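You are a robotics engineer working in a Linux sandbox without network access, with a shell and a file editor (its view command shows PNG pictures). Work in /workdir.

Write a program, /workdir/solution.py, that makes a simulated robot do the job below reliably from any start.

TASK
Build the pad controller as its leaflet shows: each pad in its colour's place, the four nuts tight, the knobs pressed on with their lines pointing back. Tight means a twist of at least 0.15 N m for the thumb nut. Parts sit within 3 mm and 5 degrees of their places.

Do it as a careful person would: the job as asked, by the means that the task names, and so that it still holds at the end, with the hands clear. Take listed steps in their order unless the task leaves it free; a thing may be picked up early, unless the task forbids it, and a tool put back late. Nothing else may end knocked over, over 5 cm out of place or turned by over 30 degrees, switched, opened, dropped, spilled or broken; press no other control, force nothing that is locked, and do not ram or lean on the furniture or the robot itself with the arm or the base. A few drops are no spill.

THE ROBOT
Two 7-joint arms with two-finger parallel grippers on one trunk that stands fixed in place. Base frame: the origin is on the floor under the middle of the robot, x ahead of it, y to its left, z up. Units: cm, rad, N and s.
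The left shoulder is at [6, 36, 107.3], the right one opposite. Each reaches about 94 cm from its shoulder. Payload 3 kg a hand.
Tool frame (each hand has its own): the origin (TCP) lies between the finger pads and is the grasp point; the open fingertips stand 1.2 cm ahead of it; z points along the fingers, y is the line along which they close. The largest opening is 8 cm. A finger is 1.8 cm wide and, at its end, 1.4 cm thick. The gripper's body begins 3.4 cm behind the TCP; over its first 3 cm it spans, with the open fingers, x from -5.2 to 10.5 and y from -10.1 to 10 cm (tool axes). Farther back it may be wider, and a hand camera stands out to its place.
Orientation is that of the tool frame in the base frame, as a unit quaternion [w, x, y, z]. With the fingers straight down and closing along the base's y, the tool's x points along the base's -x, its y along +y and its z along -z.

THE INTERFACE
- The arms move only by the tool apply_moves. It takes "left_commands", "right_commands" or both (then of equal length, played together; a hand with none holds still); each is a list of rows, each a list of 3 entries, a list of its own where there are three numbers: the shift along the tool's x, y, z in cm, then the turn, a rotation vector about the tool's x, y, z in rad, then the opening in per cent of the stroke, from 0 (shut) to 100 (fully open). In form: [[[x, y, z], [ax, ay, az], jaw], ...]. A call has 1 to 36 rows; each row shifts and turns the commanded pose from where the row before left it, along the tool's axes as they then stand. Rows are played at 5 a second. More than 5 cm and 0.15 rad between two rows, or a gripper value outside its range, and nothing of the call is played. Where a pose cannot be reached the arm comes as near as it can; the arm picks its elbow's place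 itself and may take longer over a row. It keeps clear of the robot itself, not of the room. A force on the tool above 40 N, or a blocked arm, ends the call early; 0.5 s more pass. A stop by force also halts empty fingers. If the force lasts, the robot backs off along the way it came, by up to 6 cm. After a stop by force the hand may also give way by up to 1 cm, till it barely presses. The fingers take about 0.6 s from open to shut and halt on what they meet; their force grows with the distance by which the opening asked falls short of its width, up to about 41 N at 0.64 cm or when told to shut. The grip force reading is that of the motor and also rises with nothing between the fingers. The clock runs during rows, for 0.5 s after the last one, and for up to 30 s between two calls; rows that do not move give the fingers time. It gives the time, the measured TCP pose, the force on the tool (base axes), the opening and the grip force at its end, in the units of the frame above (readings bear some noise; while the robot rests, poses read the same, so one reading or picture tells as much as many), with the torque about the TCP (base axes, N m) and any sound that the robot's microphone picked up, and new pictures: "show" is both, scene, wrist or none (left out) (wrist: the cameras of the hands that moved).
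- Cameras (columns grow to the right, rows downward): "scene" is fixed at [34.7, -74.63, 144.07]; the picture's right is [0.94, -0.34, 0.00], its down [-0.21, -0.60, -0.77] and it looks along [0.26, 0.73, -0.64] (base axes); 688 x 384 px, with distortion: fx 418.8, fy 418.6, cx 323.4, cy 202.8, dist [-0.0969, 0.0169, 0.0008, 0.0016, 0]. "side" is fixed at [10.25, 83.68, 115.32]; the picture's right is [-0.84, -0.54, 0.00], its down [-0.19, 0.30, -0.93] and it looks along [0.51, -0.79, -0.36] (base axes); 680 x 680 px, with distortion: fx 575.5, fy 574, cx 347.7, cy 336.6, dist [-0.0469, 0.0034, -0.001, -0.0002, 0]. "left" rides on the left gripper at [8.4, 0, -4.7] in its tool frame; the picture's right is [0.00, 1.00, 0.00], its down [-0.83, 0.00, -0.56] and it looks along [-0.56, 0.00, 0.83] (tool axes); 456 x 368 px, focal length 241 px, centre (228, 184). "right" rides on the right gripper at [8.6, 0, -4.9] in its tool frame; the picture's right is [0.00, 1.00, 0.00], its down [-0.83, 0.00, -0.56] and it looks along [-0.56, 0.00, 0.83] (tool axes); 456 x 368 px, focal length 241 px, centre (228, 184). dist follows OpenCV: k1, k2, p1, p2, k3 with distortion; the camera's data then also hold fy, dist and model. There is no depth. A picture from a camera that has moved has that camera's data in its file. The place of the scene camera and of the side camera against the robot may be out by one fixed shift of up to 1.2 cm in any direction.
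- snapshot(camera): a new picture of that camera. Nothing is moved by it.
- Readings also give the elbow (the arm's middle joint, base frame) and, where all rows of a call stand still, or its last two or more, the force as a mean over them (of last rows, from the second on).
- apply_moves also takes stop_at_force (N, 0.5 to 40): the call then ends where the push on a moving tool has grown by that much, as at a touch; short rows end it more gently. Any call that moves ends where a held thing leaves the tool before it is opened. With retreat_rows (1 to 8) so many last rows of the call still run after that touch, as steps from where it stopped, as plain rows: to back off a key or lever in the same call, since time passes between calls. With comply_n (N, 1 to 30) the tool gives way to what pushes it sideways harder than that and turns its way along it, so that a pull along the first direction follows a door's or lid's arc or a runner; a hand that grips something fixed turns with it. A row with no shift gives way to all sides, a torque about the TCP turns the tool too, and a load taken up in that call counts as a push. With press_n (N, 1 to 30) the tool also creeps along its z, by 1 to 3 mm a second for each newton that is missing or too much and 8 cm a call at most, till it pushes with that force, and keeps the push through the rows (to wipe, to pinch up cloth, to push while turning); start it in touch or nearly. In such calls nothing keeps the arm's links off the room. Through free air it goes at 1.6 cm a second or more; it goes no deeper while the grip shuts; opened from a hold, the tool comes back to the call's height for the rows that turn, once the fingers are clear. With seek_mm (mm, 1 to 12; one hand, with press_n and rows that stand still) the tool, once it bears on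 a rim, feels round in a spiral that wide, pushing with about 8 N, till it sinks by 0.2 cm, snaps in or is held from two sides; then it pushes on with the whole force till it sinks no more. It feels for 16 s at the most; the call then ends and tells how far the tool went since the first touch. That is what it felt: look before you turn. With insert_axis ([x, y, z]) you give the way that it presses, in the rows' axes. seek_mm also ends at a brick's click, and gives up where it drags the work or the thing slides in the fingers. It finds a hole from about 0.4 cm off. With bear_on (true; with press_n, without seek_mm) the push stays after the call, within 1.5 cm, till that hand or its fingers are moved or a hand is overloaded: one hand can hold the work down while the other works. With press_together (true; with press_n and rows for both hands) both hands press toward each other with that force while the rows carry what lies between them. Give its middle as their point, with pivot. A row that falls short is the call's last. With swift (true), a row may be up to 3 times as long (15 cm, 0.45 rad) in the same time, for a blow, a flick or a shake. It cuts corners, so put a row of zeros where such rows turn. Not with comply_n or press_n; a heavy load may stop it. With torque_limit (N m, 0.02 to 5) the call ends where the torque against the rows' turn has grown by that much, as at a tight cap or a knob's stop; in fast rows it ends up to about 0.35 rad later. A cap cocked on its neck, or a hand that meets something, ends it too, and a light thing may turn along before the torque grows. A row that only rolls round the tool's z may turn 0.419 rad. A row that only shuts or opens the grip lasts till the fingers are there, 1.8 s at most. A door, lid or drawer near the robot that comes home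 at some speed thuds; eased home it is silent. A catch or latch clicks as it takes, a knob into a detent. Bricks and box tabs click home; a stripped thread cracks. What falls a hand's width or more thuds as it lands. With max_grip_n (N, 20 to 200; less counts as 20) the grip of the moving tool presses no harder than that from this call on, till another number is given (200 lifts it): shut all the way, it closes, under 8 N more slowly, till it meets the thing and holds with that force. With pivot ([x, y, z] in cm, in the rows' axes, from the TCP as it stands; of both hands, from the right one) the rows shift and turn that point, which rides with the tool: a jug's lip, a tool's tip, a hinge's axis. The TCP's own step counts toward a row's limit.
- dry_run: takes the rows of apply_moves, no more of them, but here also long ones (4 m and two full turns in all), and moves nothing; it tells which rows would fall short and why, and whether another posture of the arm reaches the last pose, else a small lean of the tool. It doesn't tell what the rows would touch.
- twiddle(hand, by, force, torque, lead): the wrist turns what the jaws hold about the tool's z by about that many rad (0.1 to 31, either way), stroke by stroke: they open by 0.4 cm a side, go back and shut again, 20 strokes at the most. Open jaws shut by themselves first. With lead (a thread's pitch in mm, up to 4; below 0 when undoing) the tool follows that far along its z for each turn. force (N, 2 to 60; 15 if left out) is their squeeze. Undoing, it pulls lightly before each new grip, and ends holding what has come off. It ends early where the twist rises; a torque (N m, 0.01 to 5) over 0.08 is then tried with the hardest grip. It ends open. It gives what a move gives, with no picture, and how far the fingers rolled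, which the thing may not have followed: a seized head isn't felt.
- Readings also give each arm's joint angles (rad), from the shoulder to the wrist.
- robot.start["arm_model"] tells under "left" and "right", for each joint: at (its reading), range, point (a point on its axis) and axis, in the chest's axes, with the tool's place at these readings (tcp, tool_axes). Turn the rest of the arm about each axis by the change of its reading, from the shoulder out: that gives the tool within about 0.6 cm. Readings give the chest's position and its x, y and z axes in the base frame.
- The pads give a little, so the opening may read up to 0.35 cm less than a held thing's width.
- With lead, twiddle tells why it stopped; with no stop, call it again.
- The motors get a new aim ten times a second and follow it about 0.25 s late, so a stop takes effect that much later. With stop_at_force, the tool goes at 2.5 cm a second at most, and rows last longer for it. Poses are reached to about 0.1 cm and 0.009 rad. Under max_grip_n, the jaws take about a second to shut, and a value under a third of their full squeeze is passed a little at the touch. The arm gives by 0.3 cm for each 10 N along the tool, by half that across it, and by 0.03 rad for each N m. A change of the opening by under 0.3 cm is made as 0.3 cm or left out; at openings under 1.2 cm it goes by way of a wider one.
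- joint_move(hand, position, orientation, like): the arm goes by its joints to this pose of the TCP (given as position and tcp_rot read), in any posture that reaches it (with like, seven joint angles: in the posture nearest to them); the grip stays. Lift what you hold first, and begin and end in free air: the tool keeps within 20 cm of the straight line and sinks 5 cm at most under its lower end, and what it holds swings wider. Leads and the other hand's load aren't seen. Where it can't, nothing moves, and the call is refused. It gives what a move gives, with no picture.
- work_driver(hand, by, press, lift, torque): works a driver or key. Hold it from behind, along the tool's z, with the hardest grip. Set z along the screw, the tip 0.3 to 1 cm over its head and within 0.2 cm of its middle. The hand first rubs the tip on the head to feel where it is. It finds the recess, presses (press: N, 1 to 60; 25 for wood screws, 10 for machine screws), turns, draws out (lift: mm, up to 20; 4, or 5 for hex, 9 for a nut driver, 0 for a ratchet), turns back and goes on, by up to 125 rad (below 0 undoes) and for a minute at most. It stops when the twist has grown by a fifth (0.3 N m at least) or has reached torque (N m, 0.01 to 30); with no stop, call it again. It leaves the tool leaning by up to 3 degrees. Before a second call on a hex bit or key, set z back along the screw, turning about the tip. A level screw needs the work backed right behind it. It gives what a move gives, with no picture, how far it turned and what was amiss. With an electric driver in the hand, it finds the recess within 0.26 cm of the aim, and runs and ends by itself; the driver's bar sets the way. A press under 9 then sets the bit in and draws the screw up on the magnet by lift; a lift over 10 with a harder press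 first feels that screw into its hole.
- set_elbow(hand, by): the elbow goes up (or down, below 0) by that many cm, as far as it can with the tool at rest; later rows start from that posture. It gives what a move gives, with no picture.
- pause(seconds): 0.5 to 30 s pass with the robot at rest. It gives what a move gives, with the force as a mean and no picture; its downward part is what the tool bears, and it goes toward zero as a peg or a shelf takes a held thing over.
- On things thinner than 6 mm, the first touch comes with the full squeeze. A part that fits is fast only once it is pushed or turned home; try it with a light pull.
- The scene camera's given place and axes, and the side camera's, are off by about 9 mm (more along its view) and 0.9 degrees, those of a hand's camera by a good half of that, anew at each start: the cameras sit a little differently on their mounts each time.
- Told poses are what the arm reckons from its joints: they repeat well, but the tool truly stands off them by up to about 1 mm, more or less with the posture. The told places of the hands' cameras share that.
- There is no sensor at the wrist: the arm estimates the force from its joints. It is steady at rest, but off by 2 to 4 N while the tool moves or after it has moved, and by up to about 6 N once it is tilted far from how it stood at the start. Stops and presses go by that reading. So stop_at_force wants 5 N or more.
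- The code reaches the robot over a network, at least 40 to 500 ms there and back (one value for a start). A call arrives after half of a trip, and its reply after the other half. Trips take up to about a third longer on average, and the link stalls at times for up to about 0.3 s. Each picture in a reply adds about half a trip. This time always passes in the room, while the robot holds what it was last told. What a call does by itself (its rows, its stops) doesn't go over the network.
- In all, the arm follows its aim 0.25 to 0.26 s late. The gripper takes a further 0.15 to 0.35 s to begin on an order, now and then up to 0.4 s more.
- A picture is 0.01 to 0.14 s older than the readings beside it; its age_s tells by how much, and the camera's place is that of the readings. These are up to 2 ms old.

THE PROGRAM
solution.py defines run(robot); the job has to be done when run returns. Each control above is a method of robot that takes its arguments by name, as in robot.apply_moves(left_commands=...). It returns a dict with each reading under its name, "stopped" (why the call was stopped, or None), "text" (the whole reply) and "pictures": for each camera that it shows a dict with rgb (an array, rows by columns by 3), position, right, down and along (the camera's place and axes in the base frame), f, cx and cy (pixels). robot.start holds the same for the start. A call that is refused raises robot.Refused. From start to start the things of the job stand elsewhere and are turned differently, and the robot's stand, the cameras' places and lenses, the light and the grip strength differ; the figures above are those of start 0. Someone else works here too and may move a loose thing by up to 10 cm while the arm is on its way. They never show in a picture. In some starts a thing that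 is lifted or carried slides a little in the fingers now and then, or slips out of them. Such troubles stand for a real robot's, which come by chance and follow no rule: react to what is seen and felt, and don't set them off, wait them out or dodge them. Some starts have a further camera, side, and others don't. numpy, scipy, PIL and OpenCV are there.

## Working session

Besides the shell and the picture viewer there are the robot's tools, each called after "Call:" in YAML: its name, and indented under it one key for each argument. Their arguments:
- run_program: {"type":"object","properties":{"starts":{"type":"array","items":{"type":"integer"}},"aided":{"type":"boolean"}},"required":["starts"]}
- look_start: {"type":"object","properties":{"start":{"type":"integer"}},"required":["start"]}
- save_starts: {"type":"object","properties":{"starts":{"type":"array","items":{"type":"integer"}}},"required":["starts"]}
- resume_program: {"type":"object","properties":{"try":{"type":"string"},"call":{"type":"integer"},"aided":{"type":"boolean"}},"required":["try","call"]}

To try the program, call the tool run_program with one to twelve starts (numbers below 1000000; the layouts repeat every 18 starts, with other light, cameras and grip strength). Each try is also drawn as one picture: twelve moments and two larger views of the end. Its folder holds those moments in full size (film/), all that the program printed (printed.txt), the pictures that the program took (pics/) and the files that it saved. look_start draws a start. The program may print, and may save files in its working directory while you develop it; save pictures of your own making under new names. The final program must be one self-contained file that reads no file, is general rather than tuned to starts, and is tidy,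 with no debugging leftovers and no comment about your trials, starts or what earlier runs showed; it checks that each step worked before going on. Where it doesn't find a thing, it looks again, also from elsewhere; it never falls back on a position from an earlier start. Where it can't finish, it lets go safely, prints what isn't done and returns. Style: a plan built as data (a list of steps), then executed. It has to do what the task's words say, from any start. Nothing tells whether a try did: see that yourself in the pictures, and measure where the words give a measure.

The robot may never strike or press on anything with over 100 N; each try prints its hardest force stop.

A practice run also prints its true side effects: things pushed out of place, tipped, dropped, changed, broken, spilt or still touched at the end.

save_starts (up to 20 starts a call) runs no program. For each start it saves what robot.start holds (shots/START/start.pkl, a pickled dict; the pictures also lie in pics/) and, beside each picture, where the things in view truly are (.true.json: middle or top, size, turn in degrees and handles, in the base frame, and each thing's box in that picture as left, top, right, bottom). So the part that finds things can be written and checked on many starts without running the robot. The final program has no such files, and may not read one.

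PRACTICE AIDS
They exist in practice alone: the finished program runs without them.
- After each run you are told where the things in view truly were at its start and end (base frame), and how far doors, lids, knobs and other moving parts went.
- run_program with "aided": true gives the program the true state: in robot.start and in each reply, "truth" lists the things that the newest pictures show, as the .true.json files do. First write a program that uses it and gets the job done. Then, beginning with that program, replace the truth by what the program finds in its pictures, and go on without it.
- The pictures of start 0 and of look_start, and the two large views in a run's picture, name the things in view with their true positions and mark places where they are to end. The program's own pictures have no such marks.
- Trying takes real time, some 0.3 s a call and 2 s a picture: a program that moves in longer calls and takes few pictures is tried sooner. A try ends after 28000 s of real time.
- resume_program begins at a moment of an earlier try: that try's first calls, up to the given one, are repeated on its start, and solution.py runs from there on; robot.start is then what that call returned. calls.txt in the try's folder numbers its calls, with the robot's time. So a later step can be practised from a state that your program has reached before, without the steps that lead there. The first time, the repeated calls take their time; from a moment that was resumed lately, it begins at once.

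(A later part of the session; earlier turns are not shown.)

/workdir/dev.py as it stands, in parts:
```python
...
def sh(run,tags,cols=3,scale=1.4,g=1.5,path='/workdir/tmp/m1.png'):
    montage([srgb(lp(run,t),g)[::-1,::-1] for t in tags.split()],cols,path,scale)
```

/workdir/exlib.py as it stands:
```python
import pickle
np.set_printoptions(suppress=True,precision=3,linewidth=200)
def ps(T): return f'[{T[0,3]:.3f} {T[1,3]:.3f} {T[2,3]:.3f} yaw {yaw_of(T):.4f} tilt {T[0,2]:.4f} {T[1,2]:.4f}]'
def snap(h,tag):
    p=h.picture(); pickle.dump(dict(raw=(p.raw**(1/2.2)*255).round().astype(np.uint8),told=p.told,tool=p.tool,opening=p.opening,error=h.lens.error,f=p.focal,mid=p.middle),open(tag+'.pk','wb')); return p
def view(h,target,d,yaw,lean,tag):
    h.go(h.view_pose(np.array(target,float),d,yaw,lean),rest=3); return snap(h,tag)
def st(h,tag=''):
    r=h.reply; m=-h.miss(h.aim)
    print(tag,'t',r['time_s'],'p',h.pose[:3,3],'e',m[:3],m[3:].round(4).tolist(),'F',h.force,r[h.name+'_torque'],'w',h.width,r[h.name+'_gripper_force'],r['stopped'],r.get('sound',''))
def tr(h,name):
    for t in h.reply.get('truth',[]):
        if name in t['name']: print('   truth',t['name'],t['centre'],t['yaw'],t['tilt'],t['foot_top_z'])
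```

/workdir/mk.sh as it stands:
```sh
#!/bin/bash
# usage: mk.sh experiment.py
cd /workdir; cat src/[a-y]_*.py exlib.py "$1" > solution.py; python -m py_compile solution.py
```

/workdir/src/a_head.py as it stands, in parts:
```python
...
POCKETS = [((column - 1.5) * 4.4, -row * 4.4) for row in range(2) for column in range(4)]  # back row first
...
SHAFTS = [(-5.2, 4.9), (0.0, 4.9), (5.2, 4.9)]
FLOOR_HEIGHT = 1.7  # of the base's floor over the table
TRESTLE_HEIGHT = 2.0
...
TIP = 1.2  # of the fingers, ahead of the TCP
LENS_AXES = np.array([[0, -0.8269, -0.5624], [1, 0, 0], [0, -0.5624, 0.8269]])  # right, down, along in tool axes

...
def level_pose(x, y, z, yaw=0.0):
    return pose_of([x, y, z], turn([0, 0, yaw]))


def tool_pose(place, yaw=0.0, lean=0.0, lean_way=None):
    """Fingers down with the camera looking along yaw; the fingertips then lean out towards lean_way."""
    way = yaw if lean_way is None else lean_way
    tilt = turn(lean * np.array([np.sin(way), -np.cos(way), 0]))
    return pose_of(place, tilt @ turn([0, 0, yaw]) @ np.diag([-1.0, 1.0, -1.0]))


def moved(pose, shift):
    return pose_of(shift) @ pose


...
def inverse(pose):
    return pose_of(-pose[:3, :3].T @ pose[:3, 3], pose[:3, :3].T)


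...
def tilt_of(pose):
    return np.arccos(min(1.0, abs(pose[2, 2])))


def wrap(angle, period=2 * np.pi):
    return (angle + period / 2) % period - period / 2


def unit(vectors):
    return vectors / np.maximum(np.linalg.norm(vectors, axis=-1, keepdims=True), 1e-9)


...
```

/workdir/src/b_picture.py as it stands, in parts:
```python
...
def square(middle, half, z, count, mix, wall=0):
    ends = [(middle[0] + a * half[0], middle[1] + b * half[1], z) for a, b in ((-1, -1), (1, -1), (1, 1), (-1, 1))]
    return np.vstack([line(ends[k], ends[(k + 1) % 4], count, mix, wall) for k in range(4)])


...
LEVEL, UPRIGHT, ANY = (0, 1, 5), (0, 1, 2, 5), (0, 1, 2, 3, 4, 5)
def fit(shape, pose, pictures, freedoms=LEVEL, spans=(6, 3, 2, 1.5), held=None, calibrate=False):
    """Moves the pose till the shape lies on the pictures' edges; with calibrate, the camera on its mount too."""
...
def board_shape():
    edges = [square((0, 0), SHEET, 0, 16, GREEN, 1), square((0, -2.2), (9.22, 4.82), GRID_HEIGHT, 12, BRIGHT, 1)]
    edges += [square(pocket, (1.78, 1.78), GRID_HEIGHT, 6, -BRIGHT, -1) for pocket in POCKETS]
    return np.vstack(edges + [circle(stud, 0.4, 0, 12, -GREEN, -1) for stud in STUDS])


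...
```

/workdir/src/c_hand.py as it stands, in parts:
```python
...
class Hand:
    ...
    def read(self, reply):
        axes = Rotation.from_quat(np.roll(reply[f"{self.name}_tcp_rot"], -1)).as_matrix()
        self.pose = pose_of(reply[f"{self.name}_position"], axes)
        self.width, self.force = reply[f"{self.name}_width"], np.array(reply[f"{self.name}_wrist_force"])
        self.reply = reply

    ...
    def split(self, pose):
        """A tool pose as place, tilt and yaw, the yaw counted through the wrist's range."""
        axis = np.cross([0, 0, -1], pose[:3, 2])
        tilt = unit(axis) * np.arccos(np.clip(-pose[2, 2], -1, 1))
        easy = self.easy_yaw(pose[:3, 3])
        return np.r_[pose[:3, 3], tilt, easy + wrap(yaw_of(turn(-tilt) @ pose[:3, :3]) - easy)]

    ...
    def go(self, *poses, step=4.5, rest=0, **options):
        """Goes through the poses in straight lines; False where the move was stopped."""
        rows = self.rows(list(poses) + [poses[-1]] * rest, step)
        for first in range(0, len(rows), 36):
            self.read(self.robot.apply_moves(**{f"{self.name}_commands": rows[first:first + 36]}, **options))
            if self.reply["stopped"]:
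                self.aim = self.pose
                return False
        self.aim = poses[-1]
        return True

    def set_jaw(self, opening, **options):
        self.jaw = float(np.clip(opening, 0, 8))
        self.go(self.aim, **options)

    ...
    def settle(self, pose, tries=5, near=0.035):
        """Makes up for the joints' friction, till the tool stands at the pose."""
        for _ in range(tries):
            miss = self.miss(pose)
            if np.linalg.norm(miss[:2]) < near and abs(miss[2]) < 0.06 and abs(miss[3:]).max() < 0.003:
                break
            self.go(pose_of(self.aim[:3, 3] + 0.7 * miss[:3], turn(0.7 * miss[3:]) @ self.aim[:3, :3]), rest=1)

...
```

View /workdir/tmp/m1.png

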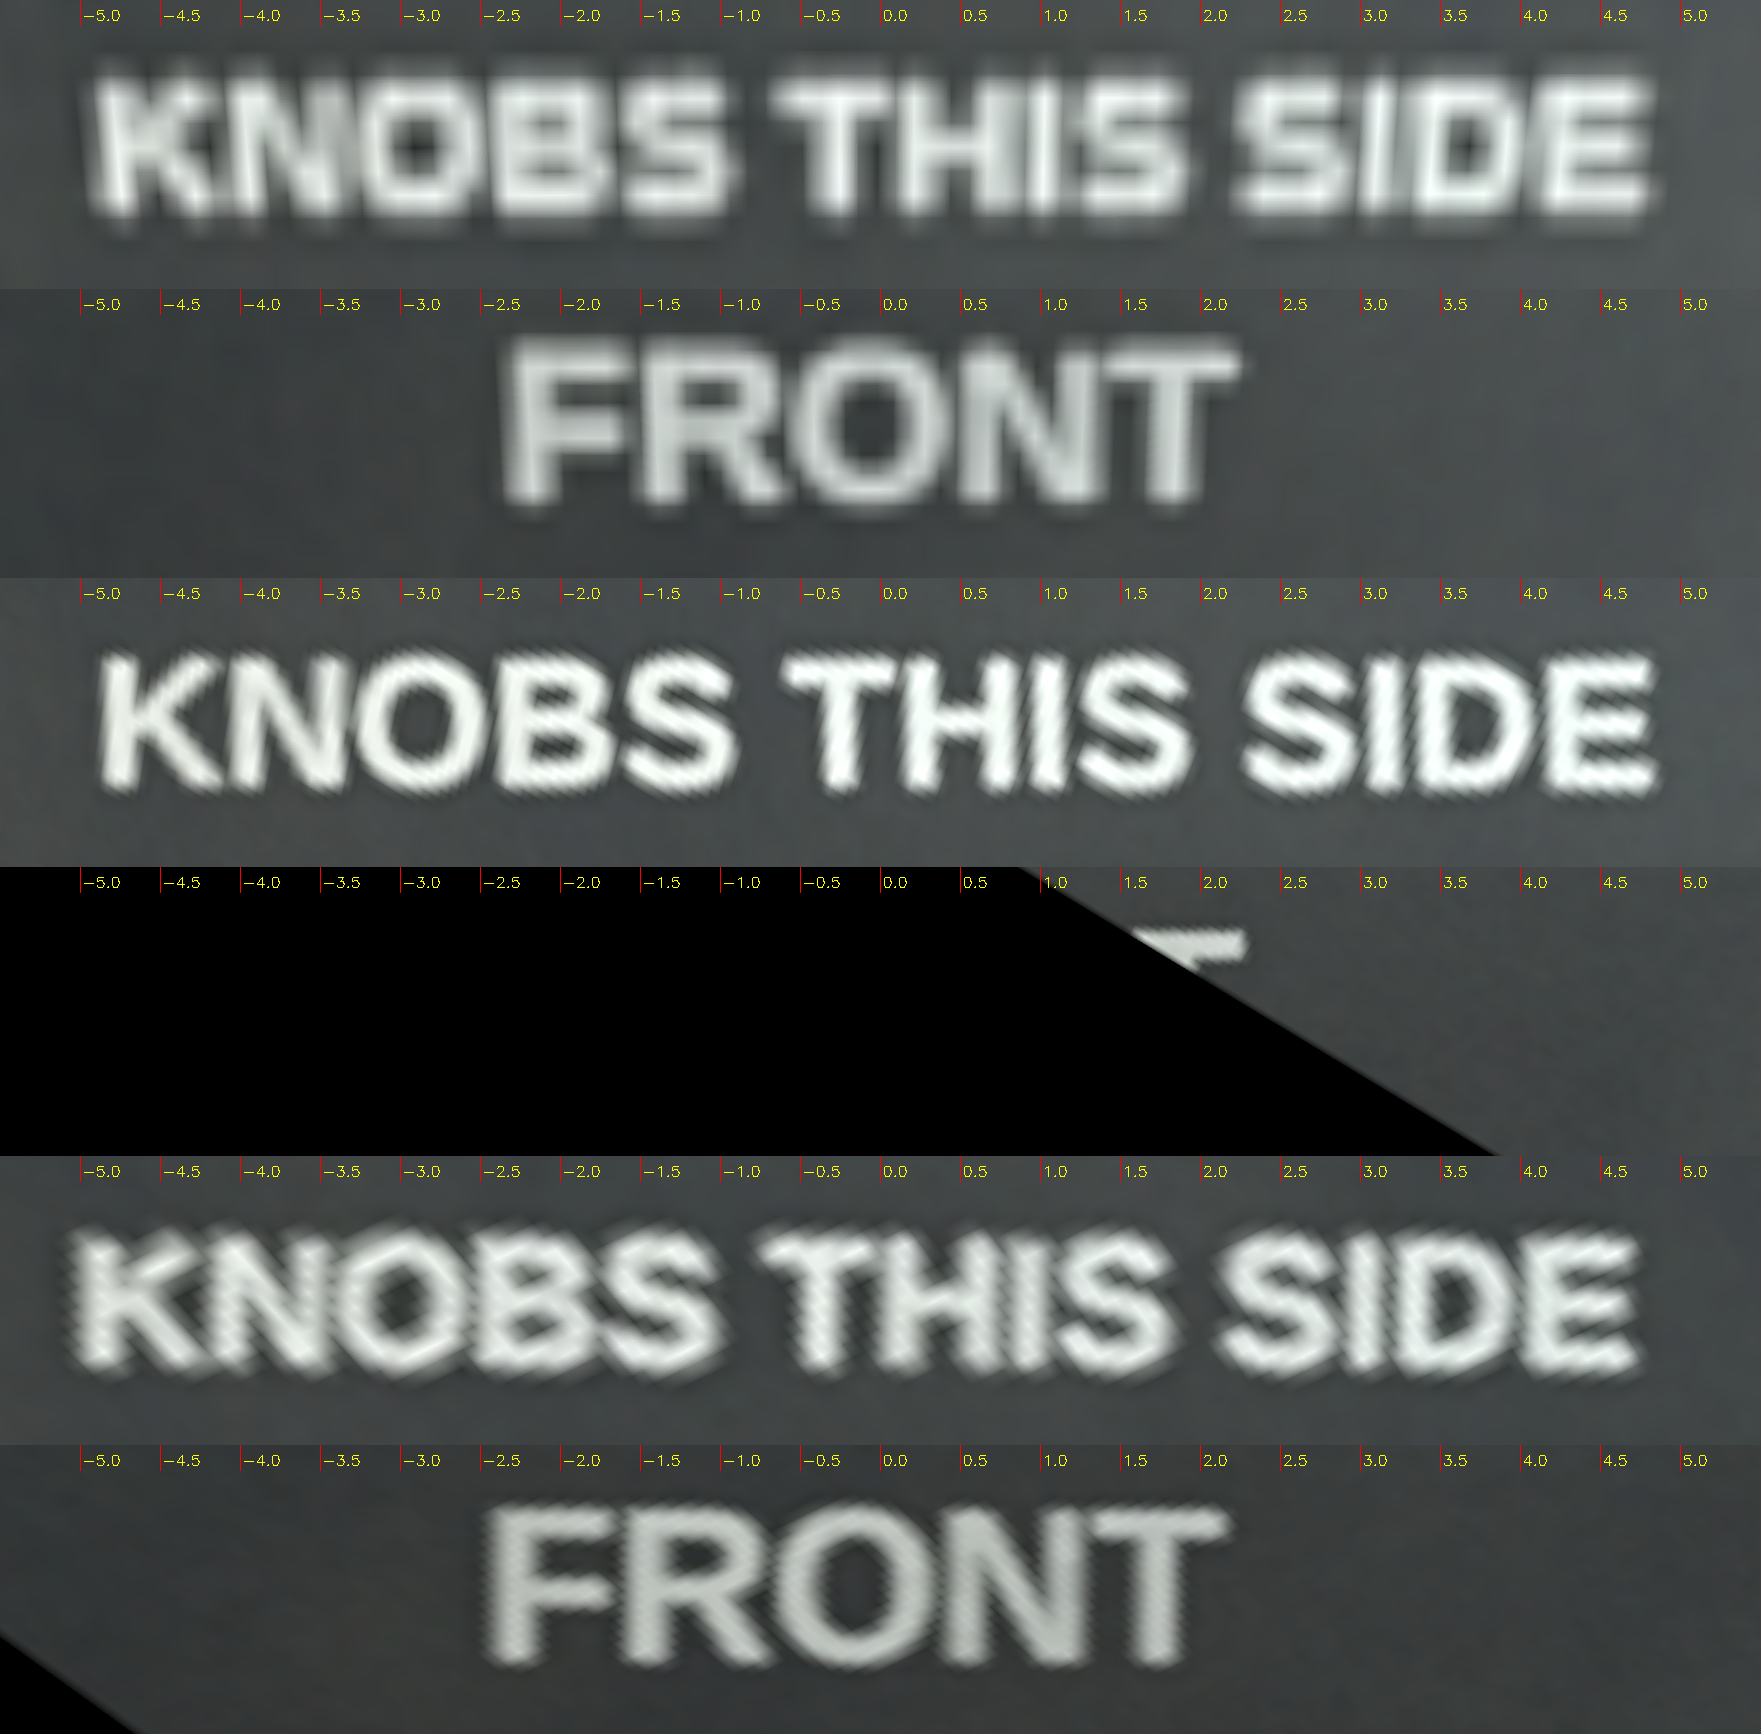

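```bash
cd /workdir; python - <<'EOF'
s=open('src/c_hand.py').read()
s=s.replace('''            if self.reply["stopped"]:
                self.aim = self.pose
                return False
        self.aim = poses[-1]
        return True
''','''            if self.reply["stopped"]:
                break
        miss = self.miss(poses[-1])
        arrived = not self.reply["stopped"] and np.linalg.norm(miss[:3]) < 1.3 and np.linalg.norm(miss[3:]) < 0.06
        self.aim = poses[-1] if arrived else self.pose
        return arrived
''')
open('src/c_hand.py','w').write(s)
s=open('src/a_head.py').read()
s=s.replace('FLOOR_HEIGHT = 1.7','FLOOR_HEIGHT = 1.6')
open('src/a_head.py','w').write(s)
EOF
cat > ex3.py <<'EOF'
def run(robot):
    L=Hand(robot,'left');R=Hand(robot,'right')
    L.lens.error=np.array([ 0.02,0.078,-1.471,-0.003,0.004,0.004])
    R.go(tool_pose([40,-36,105],0))
    B=level_pose(68.907,32.822,76.147,0.1268); C=level_pose(73.495,8.02,75.6,-1.5718)
    grip=tool_pose([0,0,1.23],np.pi/2)
    L.jaw=2.2
    L.go(moved(B@grip,[0,0,15]),moved(B@grip,[0,0,1]),rest=2);L.settle(moved(B@grip,[0,0,1]));st(L,'above');snap(L,'g0')
    for dz in (.2,.1,0,-.1,-.2):
        L.go(moved(L.aim,[0,0,(B@grip)[2,3]+dz-L.aim[2,3]]),rest=1);st(L,f'dz {dz}')
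    L.go(moved(L.aim,[0,0,.15]));st(L)
    L.set_jaw(0);st(L,'shut');L.go(L.aim,rest=2);st(L);p=snap(L,'g1')
    f=fit(board_shape(),B,[p],LEVEL);print(ps(f.pose),f[1:], ps(inverse(L.pose)@f.pose))
    B=f.pose;held=inverse(p.tool)@B
    L.go(moved(L.aim,[0,0,1]),step=.5,rest=2);st(L,'lift');tr(L,'board')
    L.go(moved(L.aim,[0,0,6]),step=1.5,rest=2);st(L,'lift');p=snap(L,'g2')
    f=fit(board_shape(),p.tool@held,[p],ANY);print(ps(f.pose),f[1:], ps(inverse(p.tool)@f.pose))
    held=inverse(p.tool)@f.pose
    def at(h): return C@level_pose(0,0,h+.16)@inverse(held)
    L.go(at(7),step=2.5,rest=2);st(L,'over');p=snap(L,'g3')
    f=fit(board_shape(),p.tool@held,[p],ANY);print(ps(f.pose),f[1:], ps(inverse(p.tool)@f.pose))
    held=inverse(p.tool)@f.pose
    L.go(at(2.7),step=2,rest=2);L.settle(at(2.7));st(L,'near');snap(L,'g4')
    for h in np.r_[2.4,2.2,2,1.6,1.2,1,.8,.6,.4,.2,0,-.1]:
        L.go(moved(L.aim,[0,0,at(h)[2,3]-L.aim[2,3]]),step=.3,rest=1);st(L,f'h {h:.1f}')
        if L.pose[2,3]-L.aim[2,3]>.2: break
    p=snap(L,'g5')
    f=fit(board_shape(),p.tool@held,[p],ANY);print(ps(f.pose),f[1:], ps(inverse(p.tool)@f.pose))
    L.set_jaw(2.2);st(L,'open');L.go(moved(L.aim,[0,0,8]),rest=2);p=snap(L,'g6')
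    f=fit(board_shape(),f.pose,[p,view(L,C[:3,3],26,-.6,-.3,'g7')],ANY);print(ps(f.pose),f[1:])
    print(L.reply['text'])
EOF
./mk.sh ex3.py
```

```text
(no output)
```

Call:
run_program:
  starts: [0]
  aided: true

```text
start 0: the program ran to its end; ended at 63 s after 45 calls; force stops 0; side effects: none; picture: runs/008_start0/film.png
truly, at the start (base frame, cm): pad circuit board middle [68.9, 32.8, 77.3], turned 7.0 degrees; face plate middle [67.0, -17.6, 76.1], turned 176.0 degrees; yellow drum pad middle [61.4, 3.8, 74.7], turned -79.0 degrees; purple drum pad middle [57.6, 12.1, 74.7], turned 33.0 degrees; purple drum pad middle [48.4, -8.2, 74.7], turned -61.0 degrees; blue drum pad middle [50.4, 7.8, 74.7], turned 64.0 degrees; red drum pad middle [51.0, 20.0, 74.7], turned -24.0 degrees; yellow drum pad middle [55.3, 1.3, 74.7], turned 98.0 degrees; red drum pad middle [58.7, -4.8, 74.7], turned -67.0 degrees; blue drum pad middle [57.4, 19.2, 74.7], turned 117.0 degrees; thumb nut middle [59.3, -33.3, 74.7], turned -135.0 degrees; thumb nut middle [65.3, -38.4, 74.7], turned 54.0 degrees; thumb nut middle [53.2, -37.6, 74.7], turned 56.0 degrees; thumb nut middle [71.3, -30.8, 74.7], turned 43.0 degrees; black knob middle [55.3, 44.5, 74.9], turned -83.0 degrees; black knob middle [68.8, 46.0, 74.9], turned -67.0 degrees
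truly, at the end (base frame, cm): pad circuit board middle [73.5, 8.0, 76.9], turned -90.0 degrees; face plate middle [67.0, -17.6, 76.1], turned 176.0 degrees; yellow drum pad middle [61.4, 3.8, 74.7], turned -79.0 degrees; purple drum pad middle [57.6, 12.1, 74.7], turned 33.0 degrees; purple drum pad middle [48.4, -8.2, 74.7], turned -61.0 degrees; blue drum pad middle [50.4, 7.8, 74.7], turned 64.0 degrees; red drum pad middle [51.0, 20.0, 74.7], turned -24.0 degrees; yellow drum pad middle [55.3, 1.3, 74.7], turned 98.0 degrees; red drum pad middle [58.7, -4.8, 74.7], turned -67.0 degrees; blue drum pad middle [57.4, 19.2, 74.7], turned 117.0 degrees; thumb nut middle [59.3, -33.3, 74.7], turned -135.0 degrees; thumb nut middle [65.3, -38.4, 74.7], turned 54.0 degrees; thumb nut middle [53.2, -37.6, 74.7], turned 56.0 degrees; thumb nut middle [71.3, -30.8, 74.7], turned 43.0 degrees; black knob middle [55.3, 44.5, 74.9], turned -83.0 degrees; black knob middle [68.8, 46.0, 74.9], turned -67.0 degrees
 1.6 -2.8] [-0.18, 0.07, -0.15] w 0.97 40.8 None 
h 2.2 t 44.8 p [73.56  7.98 79.26] e [-0.007 -0.018  0.026] [-0.0307, -0.044, 0.0007] F [ 0.  -0.6 -2.6] [0.07, 0.1, -0.21] w 0.97 41.0 None 
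h 2.0 t 46.0 p [73.58  7.97 79.03] e [ 0.013 -0.028 -0.004] [-0.0308, -0.044, -0.0013] F [ 0.  -0.4 -2.1] [0.01, 0.1, -0.19] w 0.97 41.0 None 
h 1.6 t 47.5 p [73.54  7.95 78.61] e [-0. -0. -0.] [-0.0, -0.0, -0.0] F [ 0.  -0.5 -2.2] [-0.03, 0.02, -0.05] w 0.97 40.6 None 
h 1.2 t 48.9 p [73.57  7.93 78.3 ] e [ 0.03  -0.02   0.066] [-0.0, -0.0, -0.0] F [-0.4 -1.  -1.7] [0.0, 0.01, 0.01] w 0.97 41.1 None 
h 1.0 t 50.2 p [73.52  7.97 78.1 ] e [-0.02   0.02   0.066] [-0.0, -0.0, -0.0] F [-0.6 -2.1 -1.5] [0.1, -0.06, 0.02] w 0.97 40.9 None 
h 0.8 t 51.5 p [73.55  7.96 77.91] e [0.01  0.01  0.076] [0.002, 0.0, 0.0] F [-0.6 -0.1 -1.5] [-0.03, -0.01, -0.05] w 0.97 40.9 None 
h 0.6 t 52.7 p [73.59  7.96 77.76] e [0.05  0.01  0.126] [-0.004, 0.002, -0.0] F [0.  0.4 0.5] [-0.23, 0.05, -0.1] w 0.97 41.0 None 
h 0.4 t 53.9 p [73.6   7.98 77.57] e [0.06  0.03  0.136] [-0.006, 0.004, -0.0001] F [-0.2  0.3  0.8] [-0.34, 0.05, -0.08] w 0.97 40.9 None 
h 0.2 t 55.1 p [73.58  7.98 77.49] e [0.04  0.03  0.256] [-0.004, 0.008, -0.0001] F [0.2 0.5 3.3] [-0.35, 0.24, -0.07] w 0.97 41.4 None 
[73.548 8.026 76.210 yaw -1.5688 tilt -0.0051 0.0376] (np.float64(0.9166666666666666), 110) [0.044 0.065 1.278 yaw 1.5727 tilt -0.0049 0.0227]
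open t 57.4 p [73.56  7.98 77.46] e [0.02  0.03  0.226] [-0.006, 0.01, -0.0001] F [ 0.9  0.8 -0.1] [-0.15, 0.15, -0.12] w 2.18 0.1 None 
[73.476 7.989 75.741 yaw -1.5724 tilt -0.0012 -0.0029] (np.float64(0.9714964370546318), 409)
time_s: 62.4
left_position: [72.75, 8.51, 93.43]
left_tcp_rot: [-0.143, 0.291, 0.945, 0.044]
left_wrist_force: [-1.4, 0.2, -0.9]
left_mean force: [-1.57, 0.71, -0.62]
left_torque: [-0.1, 0.09, -0.17]
left_width: 2.18
left_gripper_force: 0.2
left_joint angles: [0.22, 0.993, 0.377, 0.887, -0.347, 1.609, -0.075]
left_elbow: [35.3, 26.39, 118.2]
right_position: [40.03, -35.93, 105.05]
right_tcp_rot: [0.0, -0.001, 1.0, 0.0]
right_wrist_force: [-0.4, 0.4, -0.2]
right_mean force: [-0.57, 0.31, -0.13]
right_torque: [-0.11, 0.14, -0.1]
right_width: 7.99
right_gripper_force: 0.2
right_joint angles: [0.307, -0.665, -0.293, 2.723, -0.204, 1.072, 0.171]
right_elbow: [-5.9, -42.31, 137.0]
left joints allow a turn about the tool's z of: [3.665, -2.269]
chest position: [-0.01, -0.01, 107.29]
chest axes: [[1.0, 0.0, 0.0], [0.0, 1.0, 0.0], [0.0, 0.0, 1.0]]
```

```bash
cd /workdir; head -22 runs/008_start0/printed.txt; python - <<'EOF'
from dev import *
sh(8,'g0 g1 g2 g3 g4 g5 g6 g7',4,1.05)
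EOF
```

```text
above t 13.7 p [68.9  32.89 78.38] e [-0.038 -0.016  0.013] [-0.0007, 0.0043, -0.0054] F [-1.2  0.4  0.3] [0.09, -0.18, -0.14] w 2.21 0.0 None 
dz 0.2 t 15.4 p [68.91 32.91 77.64] e [-0.028  0.004  0.063] [-0.0007, 0.0043, -0.0054] F [0.5 0.6 0.7] [-0.07, 0.13, -0.21] w 2.21 0.0 None 
dz 0.1 t 16.7 p [68.93 32.9  77.51] e [-0.008 -0.006  0.033] [-0.0007, 0.0043, -0.0054] F [0.3 0.6 1.3] [-0.11, 0.04, -0.21] w 2.21 0.0 None 
dz 0 t 17.9 p [68.93 32.9  77.41] e [-0.008 -0.006  0.033] [-0.0007, 0.0043, -0.0054] F [-0.1  1.1  1. ] [-0.18, 0.01, -0.24] w 2.21 0.1 None 
dz -0.1 t 19.2 p [68.94 32.9  77.41] e [ 0.002 -0.006  0.133] [-0.0007, 0.0043, -0.0054] F [-0.6  1.2  3. ] [-0.17, -0.01, -0.24] w 2.21 0.1 None 
dz -0.2 t 20.4 p [68.94 32.89 77.4 ] e [ 0.002 -0.016  0.223] [0.0006, 0.0058, -0.0054] F [-1.6  1.3  5.2] [-0.16, 0.02, -0.23] w 2.21 0.0 None 
 t 21.4 p [68.94 32.89 77.4 ] e [ 0.002 -0.016  0.073] [-0.0007, 0.0043, -0.0054] F [-0.6  1.2  3.3] [-0.16, -0.01, -0.25] w 2.21 0.0 None 
shut t 22.9 p [68.96 32.89 77.41] e [ 0.022 -0.016  0.083] [0.0008, 0.003, 0.0017] F [-0.2  1.3  3.4] [-0.07, -0.02, -0.3] w 0.97 41.2 None 
 t 24.3 p [68.95 32.89 77.41] e [ 0.012 -0.016  0.083] [0.0008, 0.003, 0.0017] F [-0.4  1.4  4.4] [0.01, 0.0, -0.18] w 0.97 40.9 None 
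[68.935 32.867 76.147 yaw 0.1312 tilt 0.0000 0.0000] (np.float64(0.8416666666666667), 101) [0.020 0.018 1.263 yaw 1.5712 tilt 0.0000 0.0000]
lift t 26.6 p [68.89 32.86 78.29] e [-0.048 -0.046 -0.037] [0.0006, 0.0058, 0.0017] F [-1.   0.1 -1.2] [-0.04, -0.06, -0.19] w 0.97 40.5 None 
   truth pad circuit board [69.0, 32.8, 78.1] 8.0 0 [76.9, 79.4]
lift t 28.9 p [68.9  32.91 84.33] e [-0.038  0.004  0.003] [0.0006, 0.0058, 0.0017] F [-1.4 -0.5 -1.9] [0.06, -0.18, -0.1] w 0.97 41.2 None 
[68.882 32.864 83.060 yaw 0.1312 tilt -0.0014 -0.0047] (np.float64(0.9333333333333333), 112) [0.042 0.023 1.270 yaw 1.5724 tilt 0.0054 0.0024]
over t 33.2 p [73.52  7.96 84.01] e [-0.024 -0.034 -0.02 ] [-0.0084, -0.0054, 0.0034] F [-2.   0.8 -2.7] [-0.14, -0.14, -0.05] w 0.97 41.7 None 
[73.462 8.049 82.735 yaw -1.5673 tilt -0.0045 0.0058] (np.float64(0.925), 111) [0.058 0.094 1.274 yaw 1.5721 tilt 0.0042 0.0017]
near t 41.8 p [73.59  7.96 79.79] e [ 0.023 -0.038  0.077] [-0.0288, -0.034, -0.0012] F [-0.3 -0.3 -2.2] [0.0, 0.13, -0.22] w 0.97 40.7 None 
h 2.4 t 43.5 p [73.54  7.86 79.45] e [-0.027 -0.138  0.016] [-0.0268, -0.034, -0.0012] F [-0.6  1.6 -2.8] [-0.18, 0.07, -0.15] w 0.97 40.8 None 
h 2.2 t 44.8 p [73.56  7.98 79.26] e [-0.007 -0.018  0.026] [-0.0307, -0.044, 0.0007] F [ 0.  -0.6 -2.6] [0.07, 0.1, -0.21] w 0.97 41.0 None 
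h 2.0 t 46.0 p [73.58  7.97 79.03] e [ 0.013 -0.028 -0.004] [-0.0308, -0.044, -0.0013] F [ 0.  -0.4 -2.1] [0.01, 0.1, -0.19] w 0.97 41.0 None 
h 1.6 t 47.5 p [73.54  7.95 78.61] e [-0. -0. -0.] [-0.0, -0.0, -0.0] F [ 0.  -0.5 -2.2] [-0.03, 0.02, -0.05] w 0.97 40.6 None 
h 1.2 t 48.9 p [73.57  7.93 78.3 ] e [ 0.03  -0.02   0.066] [-0.0, -0.0, -0.0] F [-0.4 -1.  -1.7] [0.0, 0.01, 0.01] w 0.97 41.1 None 
```

View /workdir/tmp/m1.png

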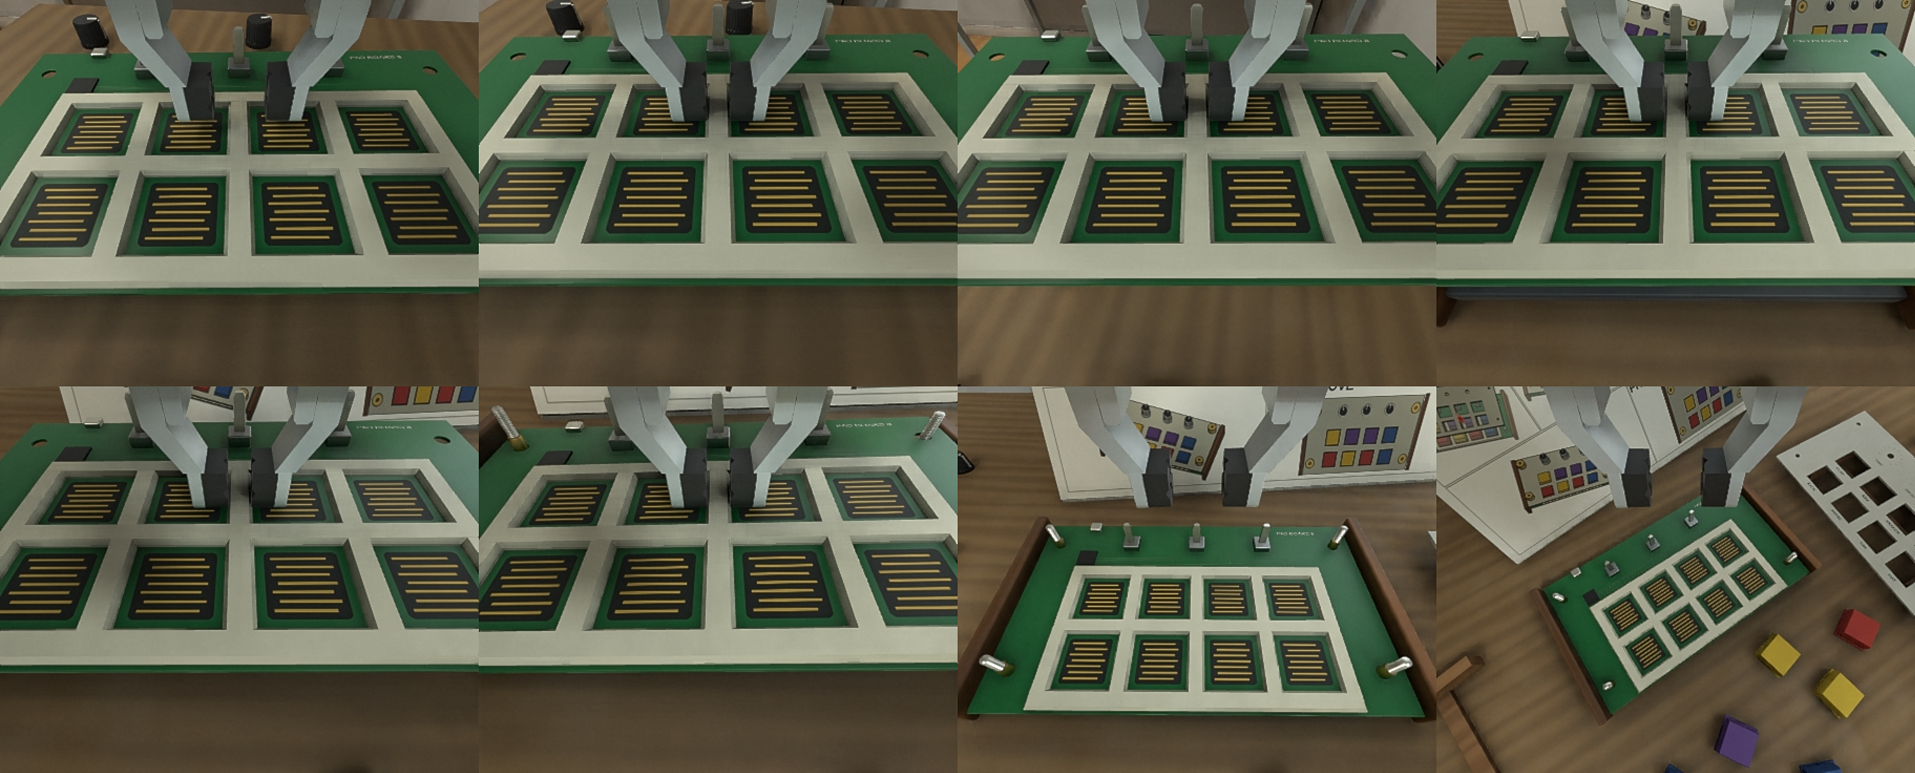

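```bash
cd /workdir; python - <<'EOF'
s=open('src/c_hand.py').read()
s=s.replace("unit(axis) * np.arccos(np.clip(-pose[2, 2], -1, 1))","unit(axis) * np.arctan2(np.linalg.norm(axis), -pose[2, 2])")
open('src/c_hand.py','w').write(s)
s=open('src/a_head.py').read()
s=s.replace("LENS_AXES = np.array([[0, -0.8269, -0.5624], [1, 0, 0], [0, -0.5624, 0.8269]])  # right, down, along in tool axes","LENS_AXES = Rotation.from_euler(\"zy\", [np.pi / 2, -0.5973]).as_matrix()  # right, down and along in the tool's axes")
s=s.replace("return np.arccos(min(1.0, abs(pose[2, 2])))","return np.arctan2(np.hypot(pose[0, 2], pose[1, 2]), abs(pose[2, 2]))")
open('src/a_head.py','w').write(s)
s=open('src/b_picture.py').read()
s=s.rstrip()+'''


def pad_shape(mix):
    return np.vstack([square((0, 0), (1.4, 1.4), 1.5, 8, mix), square((0, 0), (1.66, 1.66), 0, 8, mix, -1)])


'''
open('src/b_picture.py','w').write(s)
EOF
python -c "
from dev import *;print(LENS_AXES.round(4).tolist())"; tail -3 runs/008_start0/calls.txt
cat > ex4.py <<'EOF'
MIX=dict(red=(1,-1.75,0),yellow=(0,1,-2.3),blue=(-.25,0,1),purple=(0,-.44,1))
def run(robot):
    L=Hand(robot,'left')
    L.lens.error=np.array([ 0.02,0.078,-1.471,-0.003,0.004,0.004])
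    B=level_pose(73.48,8.0,75.745,-1.5724)
    pads=[('yellow',61.4,3.8,-79),('purple',57.6,12.1,33),('purple',48.4,-8.2,-61),('blue',50.4,7.8,64),('red',51,20,-24),('yellow',55.3,1.3,98),('red',58.7,-4.8,-67),('blue',57.4,19.2,117)]
    for i,(c,x,y,a) in enumerate(pads):
        P=level_pose(x,y,74,wrap(np.radians(a),np.pi/2));shape=pad_shape(np.array(MIX[c]))
        depth=.8 if i<4 else .6
        grip=tool_pose([0,0,1.5-depth+1.23],0)
        L.jaw=4.6
        L.go(moved(P@grip,[0,0,8]),moved(P@grip,[0,0,3.5]),rest=3);p=snap(L,f'p{i}a')
        f=fit(shape,P,[p],LEVEL,(8,5,3,2));print(c,ps(f.pose),f[1:]);P=f.pose
        L.go(P@grip,step=1.5,rest=1);st(L,'down')
        L.set_jaw(0,max_grip_n=20);st(L,'shut')
        held=inverse(L.pose)@P
        L.go(moved(L.aim,[0,0,4]),step=1.5,rest=3);st(L,'lift');p=snap(L,f'p{i}b')
        f=fit(shape,p.tool@held,[p],ANY,(8,5,3,2));print(ps(held),ps(inverse(p.tool)@f.pose),f[1:])
        off=(inverse(p.tool)@f.pose)[:3,3];held=inverse(grip);held[0,3]=off[0]
        T=B@level_pose(*POCKETS[i],0,np.pi/2+(0 if i%2==0 else -np.pi/2))
        at=lambda h: moved(T@inverse(held),[0,0,h])
        L.go(moved(L.aim,[0,0,3]),at(5),at(1.8),rest=1);L.settle(at(1.8));st(L,'near')
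        for h in (.5,.2,0,-.15):
            L.go(moved(L.aim,[0,0,at(h)[2,3]-L.aim[2,3]]),step=.5,rest=1);st(L,f'h {h:.1f}')
        snap(L,f'p{i}c')
        L.set_jaw(L.width+.45);st(L,'open')
        L.go(moved(L.aim,[0,0,4]),step=1,rest=2);p=snap(L,f'p{i}d');tr(L,c)
        f=fit(shape[:32],T,[p],LEVEL,(5,3,2));print(ps(inverse(T)@f.pose),f[1:])
    L.jaw=8;view(L,B[:3,3],24,0,-.4,'all')
EOF
./mk.sh ex4.py
```

```text
[[0.0, -0.8269, -0.5624], [1.0, 0.0, 0.0], [0.0, -0.5624, 0.8269]]
43 59.4 s snapshot
44 62.4 s apply_moves
45 62.7 s snapshot
```

Call:
resume_program:
  try: "runs/008_start0"
  call: 44
  aided: true

```text
start 0: the program ran to its end; ended at 308 s after 162 calls; force stops 0; side effects: none; picture: runs/009_start0/film.png
truly, at the start (base frame, cm): pad circuit board middle [68.9, 32.8, 77.3], turned 7.0 degrees; face plate middle [67.0, -17.6, 76.1], turned 176.0 degrees; yellow drum pad middle [61.4, 3.8, 74.7], turned -79.0 degrees; purple drum pad middle [57.6, 12.1, 74.7], turned 33.0 degrees; purple drum pad middle [48.4, -8.2, 74.7], turned -61.0 degrees; blue drum pad middle [50.4, 7.8, 74.7], turned 64.0 degrees; red drum pad middle [51.0, 20.0, 74.7], turned -24.0 degrees; yellow drum pad middle [55.3, 1.3, 74.7], turned 98.0 degrees; red drum pad middle [58.7, -4.8, 74.7], turned -67.0 degrees; blue drum pad middle [57.4, 19.2, 74.7], turned 117.0 degrees; thumb nut middle [59.3, -33.3, 74.7], turned -135.0 degrees; thumb nut middle [65.3, -38.4, 74.7], turned 54.0 degrees; thumb nut middle [53.2, -37.6, 74.7], turned 56.0 degrees; thumb nut middle [71.3, -30.8, 74.7], turned 43.0 degrees; black knob middle [55.3, 44.5, 74.9], turned -83.0 degrees; black knob middle [68.8, 46.0, 74.9], turned -67.0 degrees
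truly, at the end (base frame, cm): pad circuit board middle [73.8, 8.1, 76.9], turned -90.0 degrees; face plate middle [67.0, -17.6, 76.1], turned 176.0 degrees; yellow drum pad middle [73.8, 14.7, 76.5], turned -90.0 degrees; purple drum pad middle [73.9, 10.8, 76.7], turned -91.0 degrees; purple drum pad middle [73.4, 5.9, 76.7], turned -90.0 degrees; blue drum pad middle [73.8, 2.3, 76.7], turned 0.0 degrees; red drum pad middle [68.8, 14.7, 76.7], turned 0.0 degrees; yellow drum pad middle [69.4, 10.3, 76.5], turned 0.0 degrees; red drum pad middle [69.0, 5.9, 76.7], turned -90.0 degrees; blue drum pad middle [69.4, 2.1, 76.7], turned 1.0 degrees; thumb nut middle [59.3, -33.3, 74.7], turned -135.0 degrees; thumb nut middle [65.3, -38.4, 74.7], turned 54.0 degrees; thumb nut middle [53.2, -37.6, 74.7], turned 56.0 degrees; thumb nut middle [71.3, -30.8, 74.7], turned 43.0 degrees; black knob middle [55.3, 44.5, 74.9], turned -83.0 degrees; black knob middle [68.8, 46.0, 74.9], turned -67.0 degrees
8, -0.06] w 2.84 17.5 None 
h 0.2 t 265.7 p [68.81  5.8  77.97] e [ 0.045  0.036 -0.105] [0.0026, 0.0054, 0.0002] F [-3.7 -0.6  5.4] [-0.12, 0.11, -0.11] w 2.84 17.1 None 
h 0.0 t 266.9 p [68.83  5.79 77.97] e [0.065 0.026 0.095] [0.0026, 0.0054, 0.0002] F [-5.   0.4  9.4] [-0.14, 0.16, -0.14] w 2.84 17.7 None 
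h -0.1 t 268.1 p [68.89  5.77 77.96] e [0.125 0.006 0.235] [0.0046, 0.0054, 0.0002] F [-5.2  0.7 10.9] [-0.1, 0.18, -0.15] w 2.84 17.5 None 
open t 270.8 p [68.9   5.77 77.95] e [0.135 0.006 0.225] [0.0046, 0.0054, 0.0022] F [-0.6 -0.1  0.9] [-0.14, 0.0, -0.06] w 3.24 0.0 None 
   truth red drum pad [68.8, 14.8, 76.7] -1.0 6 [75.8, 77.6]
   truth red drum pad [68.9, 5.9, 76.7] -90.0 6 [75.8, 77.6]
[0.119 0.153 0.000 yaw -0.0054 tilt 0.0000 0.0000] (np.float64(0.53125), 17)
blue [57.284 19.237 74.000 yaw 0.4630 tilt 0.0000 0.0000] (np.float64(0.825), 33)
down t 278.2 p [57.31 19.3  75.83] e [ 0.026  0.063 -0.3  ] [0.0025, 0.0068, -0.0007] F [-1.2  0.1 -1.2] [-0.08, 0.03, -0.17] w 4.64 0.0 None 
shut t 280.2 p [57.32 19.3  75.88] e [ 0.036  0.063 -0.25 ] [0.001, 0.0044, -0.0007] F [-1.2 -0.1 -1.1] [-0.06, 0.02, -0.18] w 2.86 17.7 None 
lift t 282.3 p [57.32 19.26 79.83] e [ 0.036  0.023 -0.3  ] [0.0006, 0.0063, -0.0007] F [-1.4 -1.5 -0.2] [-0.06, 0.03, -0.11] w 2.84 17.2 None 
[0.054 -0.046 1.880 yaw -0.0007 tilt 0.0034 0.0029] [-0.652 -0.177 2.262 yaw -0.2026 tilt 0.0632 -0.1659] (np.float64(0.8333333333333334), 25)
near t 293.3 p [69.1   2.08 79.69] e [ 0.098  0.032 -0.352] [0.0064, 0.0064, -0.0016] F [-1.9 -1.1  0. ] [-0.05, -0.12, -0.21] w 2.84 17.6 None 
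h 0.5 t 295.1 p [69.08  2.07 78.  ] e [ 0.078  0.022 -0.375] [0.0064, 0.0064, -0.0016] F [-1.1 -0.7  0.4] [-0.06, 0.06, -0.12] w 2.84 17.4 None 
h 0.2 t 296.4 p [69.1   2.07 77.94] e [ 0.098  0.022 -0.135] [0.0007, 0.0035, -0.0001] F [ 0.6 -1.5  1. ] [0.01, 0.23, -0.09] w 2.86 18.2 None 
h 0.0 t 297.7 p [69.12  2.05 77.94] e [0.118 0.002 0.065] [0.0021, 0.005, -0.0001] F [-3.3  0.1  6.9] [0.16, 0.16, -0.03] w 2.86 17.6 None 
h -0.1 t 298.9 p [69.13  2.03 77.93] e [ 0.128 -0.018  0.205] [0.0021, 0.005, -0.0001] F [-1.7  0.2  9.9] [0.17, 0.4, -0.09] w 2.86 17.6 None 
open t 301.4 p [69.14  2.03 77.93] e [ 0.138 -0.018  0.205] [-0.0007, 0.005, -0.0002] F [-1.2 -0.6 -1.3] [-0.06, 0.06, -0.17] w 3.37 0.1 None 
   truth blue drum pad [73.8, 2.3, 76.7] 0.0 7 [75.8, 77.6]
   truth blue drum pad [69.4, 2.1, 76.7] 1.0 6 [75.8, 77.6]
[-0.215 0.280 0.000 yaw 0.0058 tilt 0.0000 0.0000] (np.float64(0.75), 24)
```

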